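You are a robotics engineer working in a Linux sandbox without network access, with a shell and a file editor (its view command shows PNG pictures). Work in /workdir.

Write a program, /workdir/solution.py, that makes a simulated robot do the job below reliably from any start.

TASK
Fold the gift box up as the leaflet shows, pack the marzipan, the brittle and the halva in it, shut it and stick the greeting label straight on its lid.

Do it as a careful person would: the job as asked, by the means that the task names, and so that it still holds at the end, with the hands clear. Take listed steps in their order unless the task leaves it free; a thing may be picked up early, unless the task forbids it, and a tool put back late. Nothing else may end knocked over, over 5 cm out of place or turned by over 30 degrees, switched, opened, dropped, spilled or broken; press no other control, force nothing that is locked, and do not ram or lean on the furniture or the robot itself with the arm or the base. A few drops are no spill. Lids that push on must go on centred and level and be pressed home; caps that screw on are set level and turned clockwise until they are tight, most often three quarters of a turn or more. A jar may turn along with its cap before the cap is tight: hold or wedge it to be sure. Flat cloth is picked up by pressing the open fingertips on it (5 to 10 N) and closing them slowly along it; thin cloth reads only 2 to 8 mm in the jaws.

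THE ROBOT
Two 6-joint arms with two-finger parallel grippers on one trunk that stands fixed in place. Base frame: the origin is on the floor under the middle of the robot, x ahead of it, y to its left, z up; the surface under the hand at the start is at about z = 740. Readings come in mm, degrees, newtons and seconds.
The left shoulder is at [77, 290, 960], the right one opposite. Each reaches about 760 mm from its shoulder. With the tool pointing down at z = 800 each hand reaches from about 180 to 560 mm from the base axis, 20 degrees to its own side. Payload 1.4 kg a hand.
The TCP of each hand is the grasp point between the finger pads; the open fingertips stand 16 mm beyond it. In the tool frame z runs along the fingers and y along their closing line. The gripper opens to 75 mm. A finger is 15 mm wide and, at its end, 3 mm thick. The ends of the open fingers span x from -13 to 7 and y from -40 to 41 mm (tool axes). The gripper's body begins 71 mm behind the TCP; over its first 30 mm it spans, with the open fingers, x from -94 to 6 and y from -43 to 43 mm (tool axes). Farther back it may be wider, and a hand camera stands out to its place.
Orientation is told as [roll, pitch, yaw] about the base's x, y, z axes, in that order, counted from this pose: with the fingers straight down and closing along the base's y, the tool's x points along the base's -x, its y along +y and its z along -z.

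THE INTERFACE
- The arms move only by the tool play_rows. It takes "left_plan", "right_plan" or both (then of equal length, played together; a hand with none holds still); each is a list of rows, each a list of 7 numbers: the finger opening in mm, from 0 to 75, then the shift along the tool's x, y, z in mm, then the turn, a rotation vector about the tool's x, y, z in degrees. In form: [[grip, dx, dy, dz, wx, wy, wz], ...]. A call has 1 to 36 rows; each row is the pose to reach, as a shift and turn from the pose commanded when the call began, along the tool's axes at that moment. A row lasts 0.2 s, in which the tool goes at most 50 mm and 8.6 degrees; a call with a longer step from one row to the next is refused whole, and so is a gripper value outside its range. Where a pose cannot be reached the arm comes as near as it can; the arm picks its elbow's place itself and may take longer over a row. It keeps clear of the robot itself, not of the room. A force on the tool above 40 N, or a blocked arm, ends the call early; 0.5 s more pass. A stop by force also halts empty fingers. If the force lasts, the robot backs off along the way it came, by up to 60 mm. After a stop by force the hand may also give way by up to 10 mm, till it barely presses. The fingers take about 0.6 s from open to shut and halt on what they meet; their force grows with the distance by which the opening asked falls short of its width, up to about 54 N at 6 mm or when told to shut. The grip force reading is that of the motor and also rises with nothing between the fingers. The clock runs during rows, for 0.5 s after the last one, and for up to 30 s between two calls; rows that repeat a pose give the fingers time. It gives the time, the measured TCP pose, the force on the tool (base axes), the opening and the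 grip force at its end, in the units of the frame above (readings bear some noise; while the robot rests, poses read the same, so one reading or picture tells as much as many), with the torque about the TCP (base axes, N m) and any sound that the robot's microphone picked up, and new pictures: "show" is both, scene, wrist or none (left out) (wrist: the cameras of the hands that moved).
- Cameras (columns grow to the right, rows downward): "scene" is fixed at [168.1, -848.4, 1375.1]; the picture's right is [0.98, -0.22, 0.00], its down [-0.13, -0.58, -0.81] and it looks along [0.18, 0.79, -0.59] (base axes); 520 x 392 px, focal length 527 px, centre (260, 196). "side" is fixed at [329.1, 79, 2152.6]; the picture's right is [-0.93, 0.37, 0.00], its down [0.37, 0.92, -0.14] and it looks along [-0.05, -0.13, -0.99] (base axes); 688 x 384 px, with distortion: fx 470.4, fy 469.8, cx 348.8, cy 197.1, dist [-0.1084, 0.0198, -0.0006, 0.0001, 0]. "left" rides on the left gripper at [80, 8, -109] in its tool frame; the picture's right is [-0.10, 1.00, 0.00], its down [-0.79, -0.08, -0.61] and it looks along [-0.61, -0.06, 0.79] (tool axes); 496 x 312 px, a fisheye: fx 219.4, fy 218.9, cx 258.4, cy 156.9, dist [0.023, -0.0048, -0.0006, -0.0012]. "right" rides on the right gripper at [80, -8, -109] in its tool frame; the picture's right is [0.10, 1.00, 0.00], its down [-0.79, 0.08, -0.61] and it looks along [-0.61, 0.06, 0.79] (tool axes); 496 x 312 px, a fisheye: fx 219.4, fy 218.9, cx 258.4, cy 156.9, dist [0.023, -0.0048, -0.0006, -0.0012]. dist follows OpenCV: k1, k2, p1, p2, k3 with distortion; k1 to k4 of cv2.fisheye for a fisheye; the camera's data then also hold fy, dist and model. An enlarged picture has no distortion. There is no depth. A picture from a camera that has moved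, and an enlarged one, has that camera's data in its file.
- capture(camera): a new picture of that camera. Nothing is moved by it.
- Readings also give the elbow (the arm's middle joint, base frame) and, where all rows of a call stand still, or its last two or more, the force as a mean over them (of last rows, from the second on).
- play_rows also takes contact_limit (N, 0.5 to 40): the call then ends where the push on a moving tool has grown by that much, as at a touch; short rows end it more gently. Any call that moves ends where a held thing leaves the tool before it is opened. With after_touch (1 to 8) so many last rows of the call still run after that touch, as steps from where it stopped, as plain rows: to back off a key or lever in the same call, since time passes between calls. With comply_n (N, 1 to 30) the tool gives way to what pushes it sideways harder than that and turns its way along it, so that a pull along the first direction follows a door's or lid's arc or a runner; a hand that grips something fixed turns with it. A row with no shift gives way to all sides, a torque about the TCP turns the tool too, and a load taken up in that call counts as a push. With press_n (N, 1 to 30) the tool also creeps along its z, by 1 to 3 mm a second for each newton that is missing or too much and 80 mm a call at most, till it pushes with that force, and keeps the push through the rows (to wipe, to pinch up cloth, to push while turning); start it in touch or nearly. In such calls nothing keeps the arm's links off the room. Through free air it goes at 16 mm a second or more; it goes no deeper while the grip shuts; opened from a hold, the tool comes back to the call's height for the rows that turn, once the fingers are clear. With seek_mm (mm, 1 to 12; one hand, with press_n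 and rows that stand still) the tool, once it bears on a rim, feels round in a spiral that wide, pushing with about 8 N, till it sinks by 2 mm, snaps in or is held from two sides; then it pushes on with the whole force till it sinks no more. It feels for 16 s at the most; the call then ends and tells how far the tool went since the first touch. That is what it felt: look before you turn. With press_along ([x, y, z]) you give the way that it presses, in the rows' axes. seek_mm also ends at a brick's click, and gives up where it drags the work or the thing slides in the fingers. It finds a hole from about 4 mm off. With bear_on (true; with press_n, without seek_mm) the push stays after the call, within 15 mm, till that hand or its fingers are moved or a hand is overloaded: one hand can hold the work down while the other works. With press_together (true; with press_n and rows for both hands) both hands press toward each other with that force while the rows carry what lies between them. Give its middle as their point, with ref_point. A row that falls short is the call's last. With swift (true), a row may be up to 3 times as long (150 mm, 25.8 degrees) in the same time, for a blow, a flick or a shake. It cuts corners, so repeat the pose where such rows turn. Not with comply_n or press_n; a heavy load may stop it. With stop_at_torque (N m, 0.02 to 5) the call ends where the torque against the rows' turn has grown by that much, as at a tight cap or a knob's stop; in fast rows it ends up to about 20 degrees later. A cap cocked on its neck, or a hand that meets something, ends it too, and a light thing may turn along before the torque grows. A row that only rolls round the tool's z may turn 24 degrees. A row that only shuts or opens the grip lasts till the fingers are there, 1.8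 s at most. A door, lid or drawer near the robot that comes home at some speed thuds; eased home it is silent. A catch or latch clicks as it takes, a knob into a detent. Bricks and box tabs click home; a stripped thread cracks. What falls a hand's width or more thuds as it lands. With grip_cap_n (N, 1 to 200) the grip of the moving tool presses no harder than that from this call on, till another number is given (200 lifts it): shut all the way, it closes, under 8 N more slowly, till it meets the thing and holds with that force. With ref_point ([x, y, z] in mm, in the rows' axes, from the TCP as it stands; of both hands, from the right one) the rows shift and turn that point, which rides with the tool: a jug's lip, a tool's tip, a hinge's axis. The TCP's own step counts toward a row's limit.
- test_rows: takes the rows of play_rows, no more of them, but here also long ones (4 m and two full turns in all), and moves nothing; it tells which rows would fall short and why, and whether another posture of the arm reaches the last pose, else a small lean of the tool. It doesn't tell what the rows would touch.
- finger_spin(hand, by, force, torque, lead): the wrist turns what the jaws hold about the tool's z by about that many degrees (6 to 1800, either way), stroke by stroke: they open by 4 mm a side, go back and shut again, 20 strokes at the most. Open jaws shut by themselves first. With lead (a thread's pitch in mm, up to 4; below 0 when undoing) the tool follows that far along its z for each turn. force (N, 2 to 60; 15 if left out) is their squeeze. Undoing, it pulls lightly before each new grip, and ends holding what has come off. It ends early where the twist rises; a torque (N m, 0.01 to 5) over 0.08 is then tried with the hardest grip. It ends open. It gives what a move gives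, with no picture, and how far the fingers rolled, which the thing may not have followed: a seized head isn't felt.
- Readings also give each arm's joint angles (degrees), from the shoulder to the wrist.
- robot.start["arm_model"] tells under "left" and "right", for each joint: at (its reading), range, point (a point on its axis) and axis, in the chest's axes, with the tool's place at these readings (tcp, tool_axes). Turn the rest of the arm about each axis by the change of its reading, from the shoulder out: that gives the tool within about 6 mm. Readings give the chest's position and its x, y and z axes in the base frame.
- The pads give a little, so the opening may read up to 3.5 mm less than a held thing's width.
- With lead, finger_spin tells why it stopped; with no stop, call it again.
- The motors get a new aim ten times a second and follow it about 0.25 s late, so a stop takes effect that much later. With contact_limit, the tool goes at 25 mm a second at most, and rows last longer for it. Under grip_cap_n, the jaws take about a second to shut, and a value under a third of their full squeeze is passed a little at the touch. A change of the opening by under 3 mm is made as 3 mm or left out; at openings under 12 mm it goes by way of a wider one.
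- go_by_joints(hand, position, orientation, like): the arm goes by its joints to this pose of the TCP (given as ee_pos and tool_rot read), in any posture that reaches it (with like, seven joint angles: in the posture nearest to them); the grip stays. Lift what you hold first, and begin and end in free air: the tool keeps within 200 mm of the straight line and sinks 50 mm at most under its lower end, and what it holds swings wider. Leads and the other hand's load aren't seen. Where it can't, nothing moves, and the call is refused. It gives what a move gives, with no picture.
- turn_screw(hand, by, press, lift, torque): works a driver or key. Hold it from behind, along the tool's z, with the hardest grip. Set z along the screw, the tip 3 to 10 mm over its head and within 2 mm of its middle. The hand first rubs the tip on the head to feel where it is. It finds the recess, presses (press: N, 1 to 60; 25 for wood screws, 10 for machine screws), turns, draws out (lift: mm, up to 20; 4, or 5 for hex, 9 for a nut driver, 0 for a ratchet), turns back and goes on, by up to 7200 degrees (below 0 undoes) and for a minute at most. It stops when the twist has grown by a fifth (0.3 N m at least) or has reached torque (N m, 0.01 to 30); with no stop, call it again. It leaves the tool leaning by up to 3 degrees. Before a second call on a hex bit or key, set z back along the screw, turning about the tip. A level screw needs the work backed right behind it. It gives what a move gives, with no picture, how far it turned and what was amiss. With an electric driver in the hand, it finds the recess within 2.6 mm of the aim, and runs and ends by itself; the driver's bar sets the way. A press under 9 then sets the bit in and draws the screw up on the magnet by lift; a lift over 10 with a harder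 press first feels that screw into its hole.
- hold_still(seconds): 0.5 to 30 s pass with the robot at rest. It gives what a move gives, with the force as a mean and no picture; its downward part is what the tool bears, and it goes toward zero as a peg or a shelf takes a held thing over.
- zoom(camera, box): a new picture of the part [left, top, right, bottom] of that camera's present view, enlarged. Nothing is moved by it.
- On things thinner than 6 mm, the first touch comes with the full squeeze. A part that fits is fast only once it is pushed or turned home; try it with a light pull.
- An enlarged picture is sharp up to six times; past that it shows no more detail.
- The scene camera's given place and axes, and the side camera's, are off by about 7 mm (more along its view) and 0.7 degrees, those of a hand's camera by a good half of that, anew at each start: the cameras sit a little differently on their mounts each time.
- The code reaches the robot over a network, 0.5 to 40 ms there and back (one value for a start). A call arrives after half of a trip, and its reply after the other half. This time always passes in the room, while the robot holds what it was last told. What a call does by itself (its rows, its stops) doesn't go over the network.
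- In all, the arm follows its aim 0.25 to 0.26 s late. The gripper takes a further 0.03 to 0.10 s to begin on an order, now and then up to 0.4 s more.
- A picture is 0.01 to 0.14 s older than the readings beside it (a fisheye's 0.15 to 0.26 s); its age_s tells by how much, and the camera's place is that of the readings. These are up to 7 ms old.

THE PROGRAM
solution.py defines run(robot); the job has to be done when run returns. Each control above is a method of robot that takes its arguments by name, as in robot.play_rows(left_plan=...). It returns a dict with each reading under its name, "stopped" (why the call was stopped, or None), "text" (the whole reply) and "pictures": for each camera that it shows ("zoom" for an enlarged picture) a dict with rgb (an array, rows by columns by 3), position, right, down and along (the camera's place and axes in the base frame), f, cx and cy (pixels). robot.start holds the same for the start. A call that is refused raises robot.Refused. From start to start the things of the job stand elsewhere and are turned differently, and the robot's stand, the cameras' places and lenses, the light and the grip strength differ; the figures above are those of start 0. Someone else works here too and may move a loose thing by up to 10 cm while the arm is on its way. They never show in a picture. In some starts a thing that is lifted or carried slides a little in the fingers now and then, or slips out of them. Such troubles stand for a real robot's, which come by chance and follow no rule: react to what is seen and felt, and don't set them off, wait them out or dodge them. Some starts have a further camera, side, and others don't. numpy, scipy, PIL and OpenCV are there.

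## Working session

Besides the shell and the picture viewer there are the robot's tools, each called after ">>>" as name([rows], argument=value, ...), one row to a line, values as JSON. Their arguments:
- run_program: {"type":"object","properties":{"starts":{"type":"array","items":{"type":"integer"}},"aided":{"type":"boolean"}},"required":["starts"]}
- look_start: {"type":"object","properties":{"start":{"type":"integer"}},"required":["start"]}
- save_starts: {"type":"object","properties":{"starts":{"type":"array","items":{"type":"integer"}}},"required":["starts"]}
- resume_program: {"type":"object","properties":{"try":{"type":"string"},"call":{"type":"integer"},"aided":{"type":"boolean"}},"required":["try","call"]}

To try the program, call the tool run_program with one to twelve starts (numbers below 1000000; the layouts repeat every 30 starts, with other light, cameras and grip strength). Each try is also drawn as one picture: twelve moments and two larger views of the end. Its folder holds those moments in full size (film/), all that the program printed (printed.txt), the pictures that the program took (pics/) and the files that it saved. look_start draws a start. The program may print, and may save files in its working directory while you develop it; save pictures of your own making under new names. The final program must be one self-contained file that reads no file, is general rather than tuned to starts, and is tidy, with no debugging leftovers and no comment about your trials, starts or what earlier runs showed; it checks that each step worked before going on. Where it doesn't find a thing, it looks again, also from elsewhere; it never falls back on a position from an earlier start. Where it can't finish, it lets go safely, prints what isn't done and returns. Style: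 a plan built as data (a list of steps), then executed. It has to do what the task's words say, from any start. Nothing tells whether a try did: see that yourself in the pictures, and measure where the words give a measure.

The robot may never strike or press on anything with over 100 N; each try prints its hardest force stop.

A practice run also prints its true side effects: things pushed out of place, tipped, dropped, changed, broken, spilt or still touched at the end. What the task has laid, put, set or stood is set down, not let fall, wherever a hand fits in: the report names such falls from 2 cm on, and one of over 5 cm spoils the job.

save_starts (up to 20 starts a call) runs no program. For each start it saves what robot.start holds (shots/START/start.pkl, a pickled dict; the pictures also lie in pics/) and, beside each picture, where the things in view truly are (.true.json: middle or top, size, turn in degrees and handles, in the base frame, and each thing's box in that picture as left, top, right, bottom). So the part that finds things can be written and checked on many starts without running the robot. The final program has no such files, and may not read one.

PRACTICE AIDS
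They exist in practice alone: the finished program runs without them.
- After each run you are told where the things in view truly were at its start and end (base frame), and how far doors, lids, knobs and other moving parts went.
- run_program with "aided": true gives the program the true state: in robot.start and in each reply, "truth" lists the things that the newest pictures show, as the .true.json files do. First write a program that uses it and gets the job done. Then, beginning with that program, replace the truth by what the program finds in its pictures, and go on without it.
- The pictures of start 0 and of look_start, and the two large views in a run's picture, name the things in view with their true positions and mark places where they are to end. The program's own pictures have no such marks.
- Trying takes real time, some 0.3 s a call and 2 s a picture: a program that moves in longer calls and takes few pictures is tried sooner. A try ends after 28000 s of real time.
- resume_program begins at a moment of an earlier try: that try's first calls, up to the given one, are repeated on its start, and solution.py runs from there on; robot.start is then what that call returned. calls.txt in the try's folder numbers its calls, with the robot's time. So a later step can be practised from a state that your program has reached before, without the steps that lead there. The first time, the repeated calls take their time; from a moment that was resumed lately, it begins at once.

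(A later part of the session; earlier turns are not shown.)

```bash
cd /workdir; wc -l dev/*.py; cat dev/b.sh; cat dev/base.py dev/boxm.py
```

```text
    36 dev/base.py
    62 dev/boxm.py
    22 dev/cal.py
    10 dev/cal2.py
    32 dev/cal3.py
    33 dev/calfit.py
   115 dev/core.py
    66 dev/dbg.py
    69 dev/drv.py
    24 dev/e1.py
    27 dev/e10.py
    13 dev/e11.py
    23 dev/e12.py
    18 dev/e13.py
    22 dev/e14.py
    15 dev/e15.py
     9 dev/e16.py
    29 dev/e2.py
    19 dev/e3.py
    24 dev/e4.py
    20 dev/e5.py
    25 dev/e6.py
     6 dev/e7.py
    21 dev/e8.py
    14 dev/e9.py
    43 dev/fingerfit.py
    91 dev/fold.py
    11 dev/foot.py
    53 dev/geo.py
    25 dev/keys.py
    31 dev/kin.py
    11 dev/lay.py
    36 dev/lib.py
   110 dev/mot.py
    14 dev/off.py
    58 dev/old_vis.py
    33 dev/ops.py
     9 dev/ortho.py
    37 dev/place.py
    17 dev/plan.py
    10 dev/probe.py
    17 dev/sh2.py
    17 dev/show.py
    47 dev/side.py
     7 dev/steps.py
   159 dev/trk.py
    30 dev/vis.py
  1620 total
#!/bin/sh
# b.sh LAST [RUN STEP] [extra python]
cd /workdir/dev; cat base.py boxm.py vis.py kin.py mot.py trk.py core.py place.py fold.py $(ls side.py pack.py lid.py label.py 2>/dev/null) steps.py drv.py > ../solution.py
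R=None; [ -n "$2" ] && [ "$2" != - ] && R="('$(basename $(ls -d /workdir/runs/$2*|head -1))',$3)"
printf '%s\n' "$4" "def run(robot): drive(robot,STEPS[:$1+1],$R)" >> ../solution.py; python3 -m py_compile ../solution.py
import numpy as np, cv2, time, pickle, json
from scipy.spatial.transform import Rotation as Rot
R0=np.diag([-1.,1.,-1.])
def rpy2R(r): return Rot.from_euler('xyz',r,degrees=True).as_matrix()@R0
def R2rpy(R): return Rot.from_matrix(R@R0.T).as_euler('xyz',degrees=True)
def rv(v): return Rot.from_rotvec(np.asarray(v,float),degrees=True).as_matrix()
def logR(R): return Rot.from_matrix(R).as_rotvec(degrees=True)
def T_(R,p):
    T=np.eye(4); T[:3,:3]=R; T[:3,3]=p; return T
def inv(T): return T_(T[:3,:3].T,-T[:3,:3].T@T[:3,3])
def Rx(a): return rv([a,0,0])
def Ry(a): return rv([0,a,0])
def Rz(a): return rv([0,0,a])
def interp(A,B,s):
    return T_(A[:3,:3]@rv(s*logR(A[:3,:3].T@B[:3,:3])),A[:3,3]*(1-s)+B[:3,3]*s)
def pose(r,h): return T_(rpy2R(r[h+'_tool_rot']),r[h+'_ee_pos'])
def camT(p): return T_(np.stack([p['right'],p['down'],p['along']],1),p['position'])
def project(p,P,T=None):
    if T is None: T=camT(p)
    Q=(np.asarray(P,float)-T[:3,3])@T[:3,:3]
    f=p['f']; fy=p.get('fy',f)
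    if p.get('model')=='fisheye':
        r=np.hypot(Q[...,0],Q[...,1])+1e-9; th=np.arctan2(r,Q[...,2]); k=p['dist']
        d=th*(1+k[0]*th**2+k[1]*th**4+k[2]*th**6+k[3]*th**8)/r
        x,y=Q[...,0]*d,Q[...,1]*d
    else:
        x,y=Q[...,0]/Q[...,2],Q[...,1]/Q[...,2]
        if 'dist' in p:
            k=p['dist']; r2=x*x+y*y; d=1+k[0]*r2+k[1]*r2**2+k[4]*r2**3
            x,y=x*d+2*k[2]*x*y+k[3]*(r2+2*x*x),y*d+k[2]*(r2+2*y*y)+2*k[3]*x*y
    return np.stack([f*x+p['cx'],fy*y+p['cy']],-1)
def loadpic(fn):
    p=json.load(open(fn.replace('.png','.json')))
    p={k:(np.array(v) if isinstance(v,list) else v) for k,v in p.items()}
    p['rgb']=cv2.imread(fn)[:,:,::-1].copy(); return p
np.set_printoptions(precision=1,suppress=True,linewidth=200)
# ---- the blank, flat, in the box frame: x to the lid, y to the left, z up from the card's middle plane
HALF_T=1.4
XW,XL,XT=61.6,124.6,244.3
YW,YTOP,YIN,YEAR,YWING=98.35,161.3,168.0,95.0,87.1
def mir(pts,sx=1,sy=1):
    p=np.array(pts,float)*[sx,sy]
    return p if sx*sy>0 else p[::-1]
def sym(pts):
    p=np.array(pts,float); return np.vstack([p,(p*[1,-1])[::-1]])
EAR=[(64.5,95),(121.7,95),(119.4,127),(105.8,151.8),(68.5,151.8),(64.5,148)]
WING=[(126.5,87.1),(237.2,87.1),(218.3,140.6),(178.3,140.6),(161.3,131.4),(146.3,119.7),(138.3,111.8),(132,103),(128,95)]
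PANELS={}
def add(name,parent,piv,axis,poly):
    poly=np.array(poly,float)
    if np.sum(poly[:,0]*np.roll(poly[:,1],-1)-poly[:,1]*np.roll(poly[:,0],-1))<0: poly=poly[::-1]
    PANELS[name]=dict(parent=parent,piv=np.r_[piv,0.],axis=np.r_[axis,0.],poly=poly)
add('base',None,(0,0),(1,0),sym([(-XW,YW),(XW,YW)]))
add('front','base',(-XW,0),(0,1),sym([(-XW,YEAR),(-124,YEAR),(-124,10),(-117,7),(-114,2)]))
add('back','base',(XW,0),(0,-1),sym([(XW,YEAR),(XL,YEAR)]))
add('lid','back',(XL,0),(0,-1),sym([(XL,YWING),(XT,YWING)]))
add('tuck','lid',(XT,0),(0,-1),sym([(XT,82.5),(283,82.3),(291.5,78.6),(297.2,71.4),(300.6,62)]))
for s,n in ((1,'L'),(-1,'R')):
    add('outer'+n,'base',(0,s*YW),(s,0),mir([(-62.5,YW),(62.5,YW),(62.5,YTOP),(-62.5,YTOP)],1,s))
    add('top'+n,'outer'+n,(0,s*YTOP),(s,0),mir([(-58,YTOP),(58,YTOP),(58,YIN),(-58,YIN)],1,s))
    add('inner'+n,'top'+n,(0,s*YIN),(s,0),mir([(-58,YIN),(58,YIN),(55.3,228.3),(-55.3,228.3)],1,s))
    add('earF'+n,'front',(0,s*YEAR),(s,0),mir(EAR,-1,s))
    add('earB'+n,'back',(0,s*YEAR),(s,0),mir(EAR,1,s))
    add('wing'+n,'lid',(0,s*YWING),(s,0),mir(WING,1,s))
def frames(ang):
    F={}
    for n,p in PANELS.items():
        if p['parent'] is None: F[n]=np.eye(4); continue
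        R=rv(p['axis']*ang.get(n,0.))
        F[n]=F[p['parent']]@T_(R,p['piv']-R@p['piv'])
    return F
def tf(T,P): return np.asarray(P,float)@T[:3,:3].T+T[:3,3]
def flat_outline(step=4.):
    pts,nrm=[],[]
    polys=[p['poly'].astype(np.float32) for p in PANELS.values()]
    for poly in polys:
        for a,b in zip(poly,np.roll(poly,-1,0)):
            L=np.linalg.norm(b-a)
            if L<6: continue
            d=(b-a)/L; n=np.array([d[1],-d[0]])
            for s in np.linspace(2.5,L-2.5,max(1,int(L/step))):
                q=a+d*s
                if abs(q[1])>227 and 19<abs(q[0])<45: continue
                if all(cv2.pointPolygonTest(o,tuple(float(v) for v in q+n*k),False)<0 for o in polys for k in (1,7)):
                    pts.append(q); nrm.append(n)
    z=np.zeros((len(pts),1))
    return np.hstack([pts,z]),np.hstack([nrm,z])
def sample(img,u):
    u=(u-.5).astype(np.float32)
    return cv2.remap(img,u[...,0],u[...,1],cv2.INTER_LINEAR,borderMode=cv2.BORDER_CONSTANT,borderValue=np.nan)
def delta(x): return T_(rv(x[3:6]),x[:3])
def draw_box(img,p,B,ang,C=None,scale=1,col=(255,0,255)):
    F=frames(ang)
    for n,q in PANELS.items():
        poly=q['poly']; pts=np.vstack([np.linspace(a,b,6) for a,b in zip(poly,np.roll(poly,-1,0))])
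        u=project(p,tf(B@F[n],np.c_[pts,np.full(len(pts),HALF_T)]),C)*scale-.5
        cv2.polylines(img,[(u*16).astype(np.int32)],True,col,1,cv2.LINE_AA,4)
    return img
```

```bash
cd /workdir; cat dev/kin.py dev/mot.py dev/core.py
```

```text
JOINTS=(0,1,3,4,5,6)
class Kin:
    def __init__(s,m,chest=960.):
        s.at=np.array(m['at'])[list(JOINTS)]; s.rng=np.array(m['range'])[list(JOINTS)]
        s.pt=np.array(m['point'])[list(JOINTS)]+[0,0,chest]; s.ax=np.array(m['axis'])[list(JOINTS)]
        s.ax/=np.linalg.norm(s.ax,axis=1)[:,None]
        u,_,v=np.linalg.svd(np.array(m['tool_axes']).T)
        s.T0=T_(u@v,np.array(m['tcp'])+[0,0,chest])
    def chain(s,q):
        T=np.eye(4); pts=[]; axs=[]
        for p,a,d in zip(s.pt,s.ax,np.radians(q-s.at)):
            pts.append(T[:3,:3]@p+T[:3,3]); axs.append(T[:3,:3]@a)
            R=cv2.Rodrigues(a*d)[0]; T=T@T_(R,p-R@p)
        return T@s.T0,np.array(pts),np.array(axs)
    def fk(s,q): return s.chain(q)[0]
    def jac(s,q):
        T,p,a=s.chain(q)
        return T,np.vstack([np.radians(np.cross(a,T[:3,3]-p)).T,a.T])
    def ik(s,G,q,n=30,spare=0):
        """The joints for a pose, and what is missed (mm, degrees). At the end of its reach the tool tilts rather than falls short."""
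        q=np.array(q,float); w=np.array([1,1,1,.6,.6,.6]); low,high=s.rng[:,0]+spare*np.array([1,1,6,1,1,1]),s.rng[:,1]-spare
        for _ in range(n):
            T,J=s.jac(q); e=np.r_[G[:3,3]-T[:3,3],np.degrees(cv2.Rodrigues(G[:3,:3]@T[:3,:3].T)[0][:,0])]; J=J*w[:,None]
            for _ in range(3):
                d=np.linalg.solve(J.T@J+.02*np.eye(6),J.T@(e*w)); stuck=((q<=low)&(d<0))|((q>=high)&(d>0))
                if not stuck.any(): break
                J[:,stuck]=0
            q=np.clip(q+d*min(1,12/max(1e-9,np.abs(d).max())),low,high)
            if np.abs(d).max()<.005: break
        return q,np.linalg.norm(e[:3])+np.linalg.norm(e[3:])/4
def joints(r,h): return np.array(r[h+'_joint angles'])[list(JOINTS)]
H=('left','right')
DEAD=np.array([.34,1.2,.93,.74,.72,.62])
LASH=np.array([.18,.08,.05,.08,.08,.16])
STIFF=np.radians([75,70,70,10,10,10.])
FLEX=np.array([0,.02,.01,.6,.38,.3])
TIP=np.array([1.,0,16])
def grav(K,q):
    T,p,a=K.chain(q)
    tau=np.zeros(6)
    for c,m,l in (((p[1]+p[2])/2,1.5,2),((p[2]+p[3])/2,1.,3),(p[4],.8,5),(tf(T,[-40,0,-110]),1.,6)):
        tau[:l]+=np.sum(a[:l]*np.cross((c-p[:l])/1000,[0,0,-9.8*m]),1)
    return tau
class Arm:
    def __init__(s,h,r,model):
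        s.h=h; s.K=Kin(model); s.off=np.zeros(6); s.mount=np.zeros(6); s.dead=DEAD.copy()
        s.q=joints(r,h); s.read(r); s.qc=s.q.copy(); s.cmd=s.K.fk(s.q); s.grip=min(75,r[h+'_finger_gap']); s.goal=s.pose(); s.load=np.zeros(6)
    def read(s,r):
        s.q=s.K.ik(pose(r,s.h),joints(r,s.h))[0]; s.gap=r[s.h+'_finger_gap']
    def lag(s): return np.clip((s.qc-s.load-s.q)/(.7*s.dead),-1,1) if hasattr(s,'load') else np.zeros(6)
    def bend(s,q,lag): return s.off+FLEX*grav(s.K,q)-LASH*lag
    def pose(s): return s.K.fk(s.q+s.bend(s.q,s.lag()))
    def camera(s,p): return s.pose()@inv(s.K.fk(s.q))@camT(p)@delta(s.mount)
    def force(s):
        J=s.K.jac(s.q)[1]; J[:3]*=180/np.pi/1000
        return np.linalg.solve(J.T,(s.qc-s.q)*STIFF)[:3]
    def rows(s,way):
        warned=0; out=[]; q=s.q.copy(); lag=s.lag(); last=s.cmd; g0=s.grip
        for T,g,F in way:
            qt,err=s.K.ik(T,q+s.off,spare=3.5)
            if err>1 and not warned: warned=1; print('unreachable',s.h,T[:3,3],R2rpy(T[:3,:3]),qt,err)
            if err>12: raise Trouble('the %s hand cannot reach its work'%s.h)
            qn=qt-s.bend(qt,0)
            lag=np.clip(lag+(qn+LASH*lag-q)/.15,-1,1)
            q=qn+LASH*lag
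            _,p,a=s.K.chain(q)
            load=np.sum(a*np.cross((tf(T,TIP)-p)/1000,F),1)/STIFF
            qc=np.clip(q+lag*s.dead+load,s.K.rng[:,0]+.3,s.K.rng[:,1]-.3)
            out.append((s.K.fk(qc),g,qc,load))
        return out
def step_size(A,B): return max(np.linalg.norm(A[:3,3]-B[:3,3])/49,np.linalg.norm(logR(A[:3,:3].T@B[:3,:3]))/8.4)
class Bot:
    def __init__(s,robot):
        s.robot=robot; s.r=robot.start
        s.arm={h:Arm(h,s.r,s.r['arm_model'][h]) for h in H}
    def take(s,r):
        s.r=r
        for a in s.arm.values(): a.read(r)
        return r
    def jump(s,h,T):
        a=s.arm[h]; q,_=a.K.ik(T,[25,30,90,60,90,25]); q=q-a.bend(q,0); C=a.K.fk(q)
        s.take(s.robot.go_by_joints(hand=h,position=[float(v) for v in C[:3,3]],orientation=[float(v) for v in R2rpy(C[:3,:3])]))
        a.cmd=C; a.qc=q; a.goal=T; a.load=np.zeros(6); a.lost=False
    def play(s,ways,**kw):
        n=max(len(v) for v in ways.values())
        rows={h:s.arm[h].rows(v+[v[-1]]*(n-len(v))) for h,v in ways.items()}
        fine={h:[] for h in rows}; last={h:s.arm[h].cmd for h in rows}
        for i in range(n):
            m=int(np.ceil(max(1e-3,*(step_size(last[h],rows[h][i][0]) for h in rows))))
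            for h in rows:
                fine[h]+=[(interp(last[h],rows[h][i][0],(k+1)/m),)+rows[h][i][1:] for k in range(m)]; last[h]=rows[h][i][0]
        n=len(fine[h])
        for k in range(0,n,36):
            plans={}
            for h,v in fine.items():
                I=inv(s.arm[h].cmd)
                plans[h+'_plan']=[[float(np.clip(g,0,75))]+[float(x) for x in np.r_[(I@T)[:3,3],logR((I@T)[:3,:3])]] for T,g,_,_ in v[k:k+36]]
            s.take(s.robot.play_rows(**plans,**{**kw,**({} if k+36>=n else {'show':'none'})}))
            for h,v in fine.items():
                a=s.arm[h]; a.cmd,a.grip,a.qc,a.load=v[k:k+36][-1]; a.goal=ways[h][-1][0]
            for k_,v_ in s.r.items():
                if 'out of reach' in k_: print('SHORT',k_[:5],v_[:90],s.arm[k_[:5].strip('_ ')].goal[:3,3]); s.arm[k_[:5].strip('_ ')].lost=True
            if s.r['stopped']:
                print('STOP',s.r['stopped'])
                for h in rows:
                    a=s.arm[h]; a.qc=a.q.copy(); a.cmd=a.K.fk(a.q); a.load=np.zeros(6); a.goal=a.pose()
                break
        return s.r
    def move(s,mm=20,deg=5,hold=0,kw={},**tg):
        """each target: pose or (pose, grip[, force])"""
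        legs={}
        for h,Ts in tg.items():
            if not isinstance(Ts,list): Ts=[Ts]
            a=s.arm[h]; A=a.goal; g0=a.grip; F0=getattr(a,'F',np.zeros(3)); v=[]
            for T in Ts:
                T=T if isinstance(T,tuple) else (T,)
                B=T[0]; g1=T[1] if len(T)>1 and T[1] is not None else g0; F1=np.array(T[2],float) if len(T)>2 else np.zeros(3)
                n=int(max(1,np.ceil(np.linalg.norm(A[:3,3]-B[:3,3])/mm),np.ceil(np.linalg.norm(logR(A[:3,:3].T@B[:3,:3]))/deg),np.ceil(np.linalg.norm(F1-F0)/3)))
                v+=[(interp(A,B,t),g0+(g1-g0)*t,F0+(F1-F0)*t) for t in np.arange(1,n+1)/n]
                A,g0,F0=B,g1,F1
            legs[h]=v+[v[-1]]*hold; a.F=F0
        return s.play(legs,**kw)
    def err(s,h):
        a=s.arm[h]; return tf(a.pose(),TIP)-tf(a.goal,TIP)
    def settle(s,*hs,tol=1.2,tries=3):
        for _ in range(tries):
            todo=[h for h in hs if np.linalg.norm(s.err(h))>tol]
            if not todo: break
            for h in todo:
                a=s.arm[h]; qt,_=a.K.ik(a.goal,a.q); e=qt-(a.q+a.bend(a.q,a.lag())); lead=a.qc-a.q
                J=a.K.jac(a.q)[1]
                big=np.abs(e)*np.linalg.norm(J[:3],axis=0)>.35*tol
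                qc=np.where(~big,a.qc,np.where(lead*e>0,a.qc+e+np.sign(e)*np.maximum(0,.8*a.dead-np.abs(lead)),a.q+e+np.sign(e)*.85*a.dead))
                a.next=qc
            plans={}
            for h in todo:
                a=s.arm[h]; T=a.K.fk(a.next); D=inv(a.cmd)@T
                plans[h+'_plan']=[[float(a.grip)]+[float(x)*t for x in np.r_[D[:3,3],logR(D[:3,:3])]] for t in (.5,1)]
                a.cmd=T; a.qc=a.next
            s.take(s.robot.play_rows(**plans))
def at(p,R,pt=TIP): return T_(R,np.asarray(p,float)-R@np.asarray(pt,float))
S=dict(left=1,right=-1); LR=dict(left='L',right='R'); OTHER=dict(left='right',right='left')
OPEN=75; TABLE=740.; CARD_Z=741.5
CREASE=.0138
class Trouble(Exception):
    """A step did not go as planned."""
def sincos(a): return np.sin(np.radians(a)),np.cos(np.radians(a))
def axes(z,x):
    z=np.array(z,float)/np.linalg.norm(z); x=np.array(x,float); x=x-z*(x@z); x/=np.linalg.norm(x)
    return np.stack([x,np.cross(z,x),z],1)
def hand(h,lean,pitch=0,yaw=0):
    """Tool axes: leaning outward, pitched (below 0 the fingers point ahead), and turned so that the camera goes outward."""
    return Rx(-S[h]*lean)@Ry(pitch)@Rz(-S[h]*yaw)@R0
def up(T,z): return planar(0,0,0,z)@T
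def back_off(T,d): return T@planar(0,0,0,-d)
def yaw_of(T): return np.degrees(np.arctan2(T[1,0],T[0,0]))
def finger_points(gap):
    z=np.linspace(15,-50,27); edge=np.interp(-z,[-15,-6,15,30,40,43],[-4,-14,-35,-55,-75,-94]); thick=np.interp(-z,[-15,0,12,30,50],[3,5.3,7.6,15,24])
    P=np.vstack([np.c_[edge,0*z+3,z],np.c_[0*z+6,thick,z]])+[0,gap/2,0]
    return np.vstack([P,P*[1,-1,1]])
def touch(F,panel,R,spot,side=-1,gap=0):
    """The tool's pose with its tip at a spot of a panel and the fingers just touching the outer (-1) or inner (1) face."""
    T=at([*spot,0],F[:3,:3].T@R); P=tf(T,finger_points(gap))
    T[2,3]+=side*(HALF_T-(P[outside(panel,P)<.5,2]*side).min())
    return F@T
class Core:
    def __init__(s,robot):
        s.robot=robot; s.bot=Bot(robot); s.arm=s.bot.arm; s.B=planar(350,-30,0,CARD_Z); s.ang={n:0. for n in NAMES}
        s.frame={}; s.holding=set(); s.error=(8,3.5)
    def move(s,**k): return s.bot.move(**k)
    def view(s,camera):
        p=s.robot.capture(camera=camera)['pictures'][camera]; hands=[(a.pose(),a.gap,h==camera) for h,a in s.arm.items()]
        if camera not in H: return View(p,camT(p),hands,None,(8,.8))
        a=s.arm[camera]; return View(p,a.camera(p),hands,tf(a.pose(),TIP),s.error)
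    def look(s,*hs,scan={},moved=None,must=True):
        """Finds the box afresh with these hands' cameras; scan: hinges that have been worked, with the range they may be in."""
        views=[s.view(h) for h in hs]; moved=moved or ((3,3,1) if s.holding else (10,10,3))
        spread={n:2. for n in NAMES if s.ang[n]>5}; spread.update({n:12. for n in scan})
        def fit(B,reaches):
            f=Fit(views,B,s.ang).refine(spread,moved,reaches)
            for n,(low,high) in scan.items(): f.scan(n,low,high)
            return f.refine({**spread,**{n:5. for n in scan}},(3,3,1),(6,4,2.5)) if scan else f
        f=fit(s.B,(14,8,5,3,2.5))
        if f.share<.8 and must:
            f=max([f]+[fit(B,(20,12,8,5,3,2.5)) for B in search(views,s.B,s.ang,24 if s.holding else 120,10 if s.holding else 35,3)],key=Fit.score)
        s.seen(hs,f)
        if not f.sound():
            if must: raise Trouble('the box is not to be made out')
            return f
        s.B,s.ang=f.B,f.ang; s.frame.update({h:f.B for h in H if h not in s.holding}); s.frame.update({h:E@f.B for h,E in zip(hs,f.shifts)})
        return f
    def seen(s,hs,f): pass
    def home_pose(s,h): return s.B@at([-25,S[h]*160,185],hand(h,15,0,75))
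    def home(s,*hs,grip=OPEN): s.move(mm=35,deg=7,hold=2,**{h:(s.home_pose(h),grip) for h in hs})
    def survey(s,**scan):
        free=[h for h in H if h not in s.holding]; s.home(*free)
        return s.look(*free,scan=scan)
    def aim(s,grip=0,**poses):
        """Goes to these poses (box frame, the last near the work) and measures there how the box lies for each hand."""
        s.move(mm=35,deg=7,hold=2,**{h:[(s.frame[h]@T,grip) for T in Ts] for h,Ts in poses.items()})
        s.look(*poses,must=False)
    def hold(s,h,spot,R,force=11,gap=0):
        """Pins the card to the table with the fingertips."""
        T=at([*spot,HALF_T],R)
        if h in s.holding: s.holding.remove(h); s.move(mm=25,**{h:[s.arm[h].goal]})
        else: s.move(mm=35,deg=7,**{h:(s.frame[h]@up(T,110),gap)})
        s.aim(gap,**{h:[up(T,30)]}); T=s.frame[h]@T
        s.move(mm=8,hold=1,**{h:[(up(T,10),gap),(T,gap),(T,gap,[0,0,-force])]}); s.holding.add(h)
    def let_go(s,h):
        if h in s.holding:
            T=s.arm[h].goal; s.holding.remove(h); s.move(mm=25,**{h:[T,up(T,15),up(T,110)]})
    def stroke(s,h,panel,keys,spot,side=-1,push=1.,gap=0):
        """Waypoints (box frame) that swing a panel through keys of (angle, lean, pitch, yaw), with the force its crease takes."""
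        keys=np.c_[keys,np.broadcast_to(spot,(len(keys),2))]; p=PANELS[panel]; way=[]; width=np.ptp(p['poly']@p['axis'][:2])
        for t in np.linspace(0,len(keys)-1,int(np.abs(np.diff(keys[:,0])).sum()/9)+2):
            a,*turn,x,y=[np.interp(t,range(len(keys)),k) for k in keys.T]; F=frames({**s.ang,panel:a})[panel]
            radius=np.linalg.norm(np.cross([x,y,0]-p['piv'],p['axis'])); bend=max(0,min(a-s.ang[panel],max(.45*a,15))) if side<0 else -15
            way.append((touch(F,panel,hand(h,*turn),(x,y),side,gap),gap,F[:3,2]*push*CREASE*width*bend/radius))
        return way
    def follow(s,ways,**k):
        return s.move(**{'mm':10,**k},**{h:[(s.frame[h]@w[0],w[1],s.frame[h][:3,:3]@(w[2] if len(w)>2 else np.zeros(3))) for w in way] for h,way in ways.items()})
    def gripping(s,what,*hs):
        if min(s.arm[h].gap for h in hs)<.8: raise Trouble(what+' is not in the jaws')
    def wait(s,seconds): s.bot.take(s.robot.hold_still(seconds=seconds))
    # ---- finding the blank and calibrating the arms on it
    def find_blank(s):
        views=[s.view(c) for c in s.robot.start['pictures']]
        fits=[Fit(views,B,s.ang).refine({},(15,15,5),(24,16,10,6,4,2.5)) for B in search(views,planar(350,-30,0,CARD_Z),s.ang,220,45,2)]
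        f=max(fits,key=Fit.score)
        if not f.sound(): raise Trouble('the blank is not to be made out')
        s.B=f.B; s.frame={h:s.B for h in H}
    def calibrate(s):
        """Looks at the flat blank from several postures and fits each arm's joint offsets and camera mount."""
        x,y=np.clip(s.B[0,3]+50,340,420),s.B[1,3]*.7; shots={h:[] for h in H}
        s.move(mm=35,deg=7,**{h:T_(a.pose()[:3,:3],np.r_[a.pose()[:2,3],max(a.pose()[2,3],950)]) for h,a in s.arm.items()})
        for dx,dy,z,*turn in ((-20,150,930,10,0,0),(20,120,870,0,-25,-20),(-30,170,860,48,5,0),(30,180,875,30,-25,25),(-40,150,885,20,-5,85),(10,165,845,20,0,10)):
            s.move(mm=35,deg=7,hold=3,**{h:(T_(hand(h,*turn),[x+dx,y+S[h]*dy,z]),OPEN) for h in H})
            for h,a in s.arm.items():
                v=s.view(h); f=Fit([v],s.B,s.ang).refine({},(.01,.01,.01),(26,18,12,8,5,3,2.5))
                if f.sound(): shots[h].append((a.q.copy(),a.bend(a.q,a.lag())-a.off,inv(a.K.fk(a.q))@camT(v.p),inv(f.shifts[0]@s.B)@v.C,np.abs(a.qc-a.q),v.p))
        if min(map(len,shots.values()))<4: raise Trouble('too few views of the blank')
        mounts={h:fit_mount([t[5] for t in shots[h]],shots[h][0][2],OPEN) for h in H}
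        def misses(x):
            out=[]
            for h,own in zip(H,x[3:].reshape(2,12)):
                out.append(np.linalg.cholesky(mounts[h][1]).T@(own[6:]-mounts[h][0]))
                for q,bend,X,C,_,_ in shots[h]:
                    model=s.arm[h].K.fk(q+bend+own[:6]); true=s.B@planar(*x[:3])@C@inv(X@delta(own[6:]))
                    out.append(np.r_[tf(true,TIP)-tf(model,TIP),logR(true[:3,:3]@model[:3,:3].T)*4])
            return np.ravel(out)*2
        own=np.r_[1/np.array([1,1.2,1.2,2,1.5,2]),np.zeros(6)]
        x,r,_=robust_fit(misses,np.r_[np.zeros(9),mounts['left'][0],np.zeros(6),mounts['right'][0]],2,3,np.r_[1/6,1/6,1,own,own])
        if np.percentile(np.abs(r),90)>14: raise Trouble('the views of the blank disagree')
        for h,own in zip(H,x[3:].reshape(2,12)):
            a=s.arm[h]; a.off,a.mount=own[:6],own[6:]; a.goal=a.pose(); a.dead=(DEAD+np.median([t[4] for t in shots[h]],0))/2
        s.B=s.B@planar(*x[:3]); s.frame={h:s.B for h in H}; s.error=(4,1.2); s.cal=(x,np.percentile(np.abs(r),90)/2)
```

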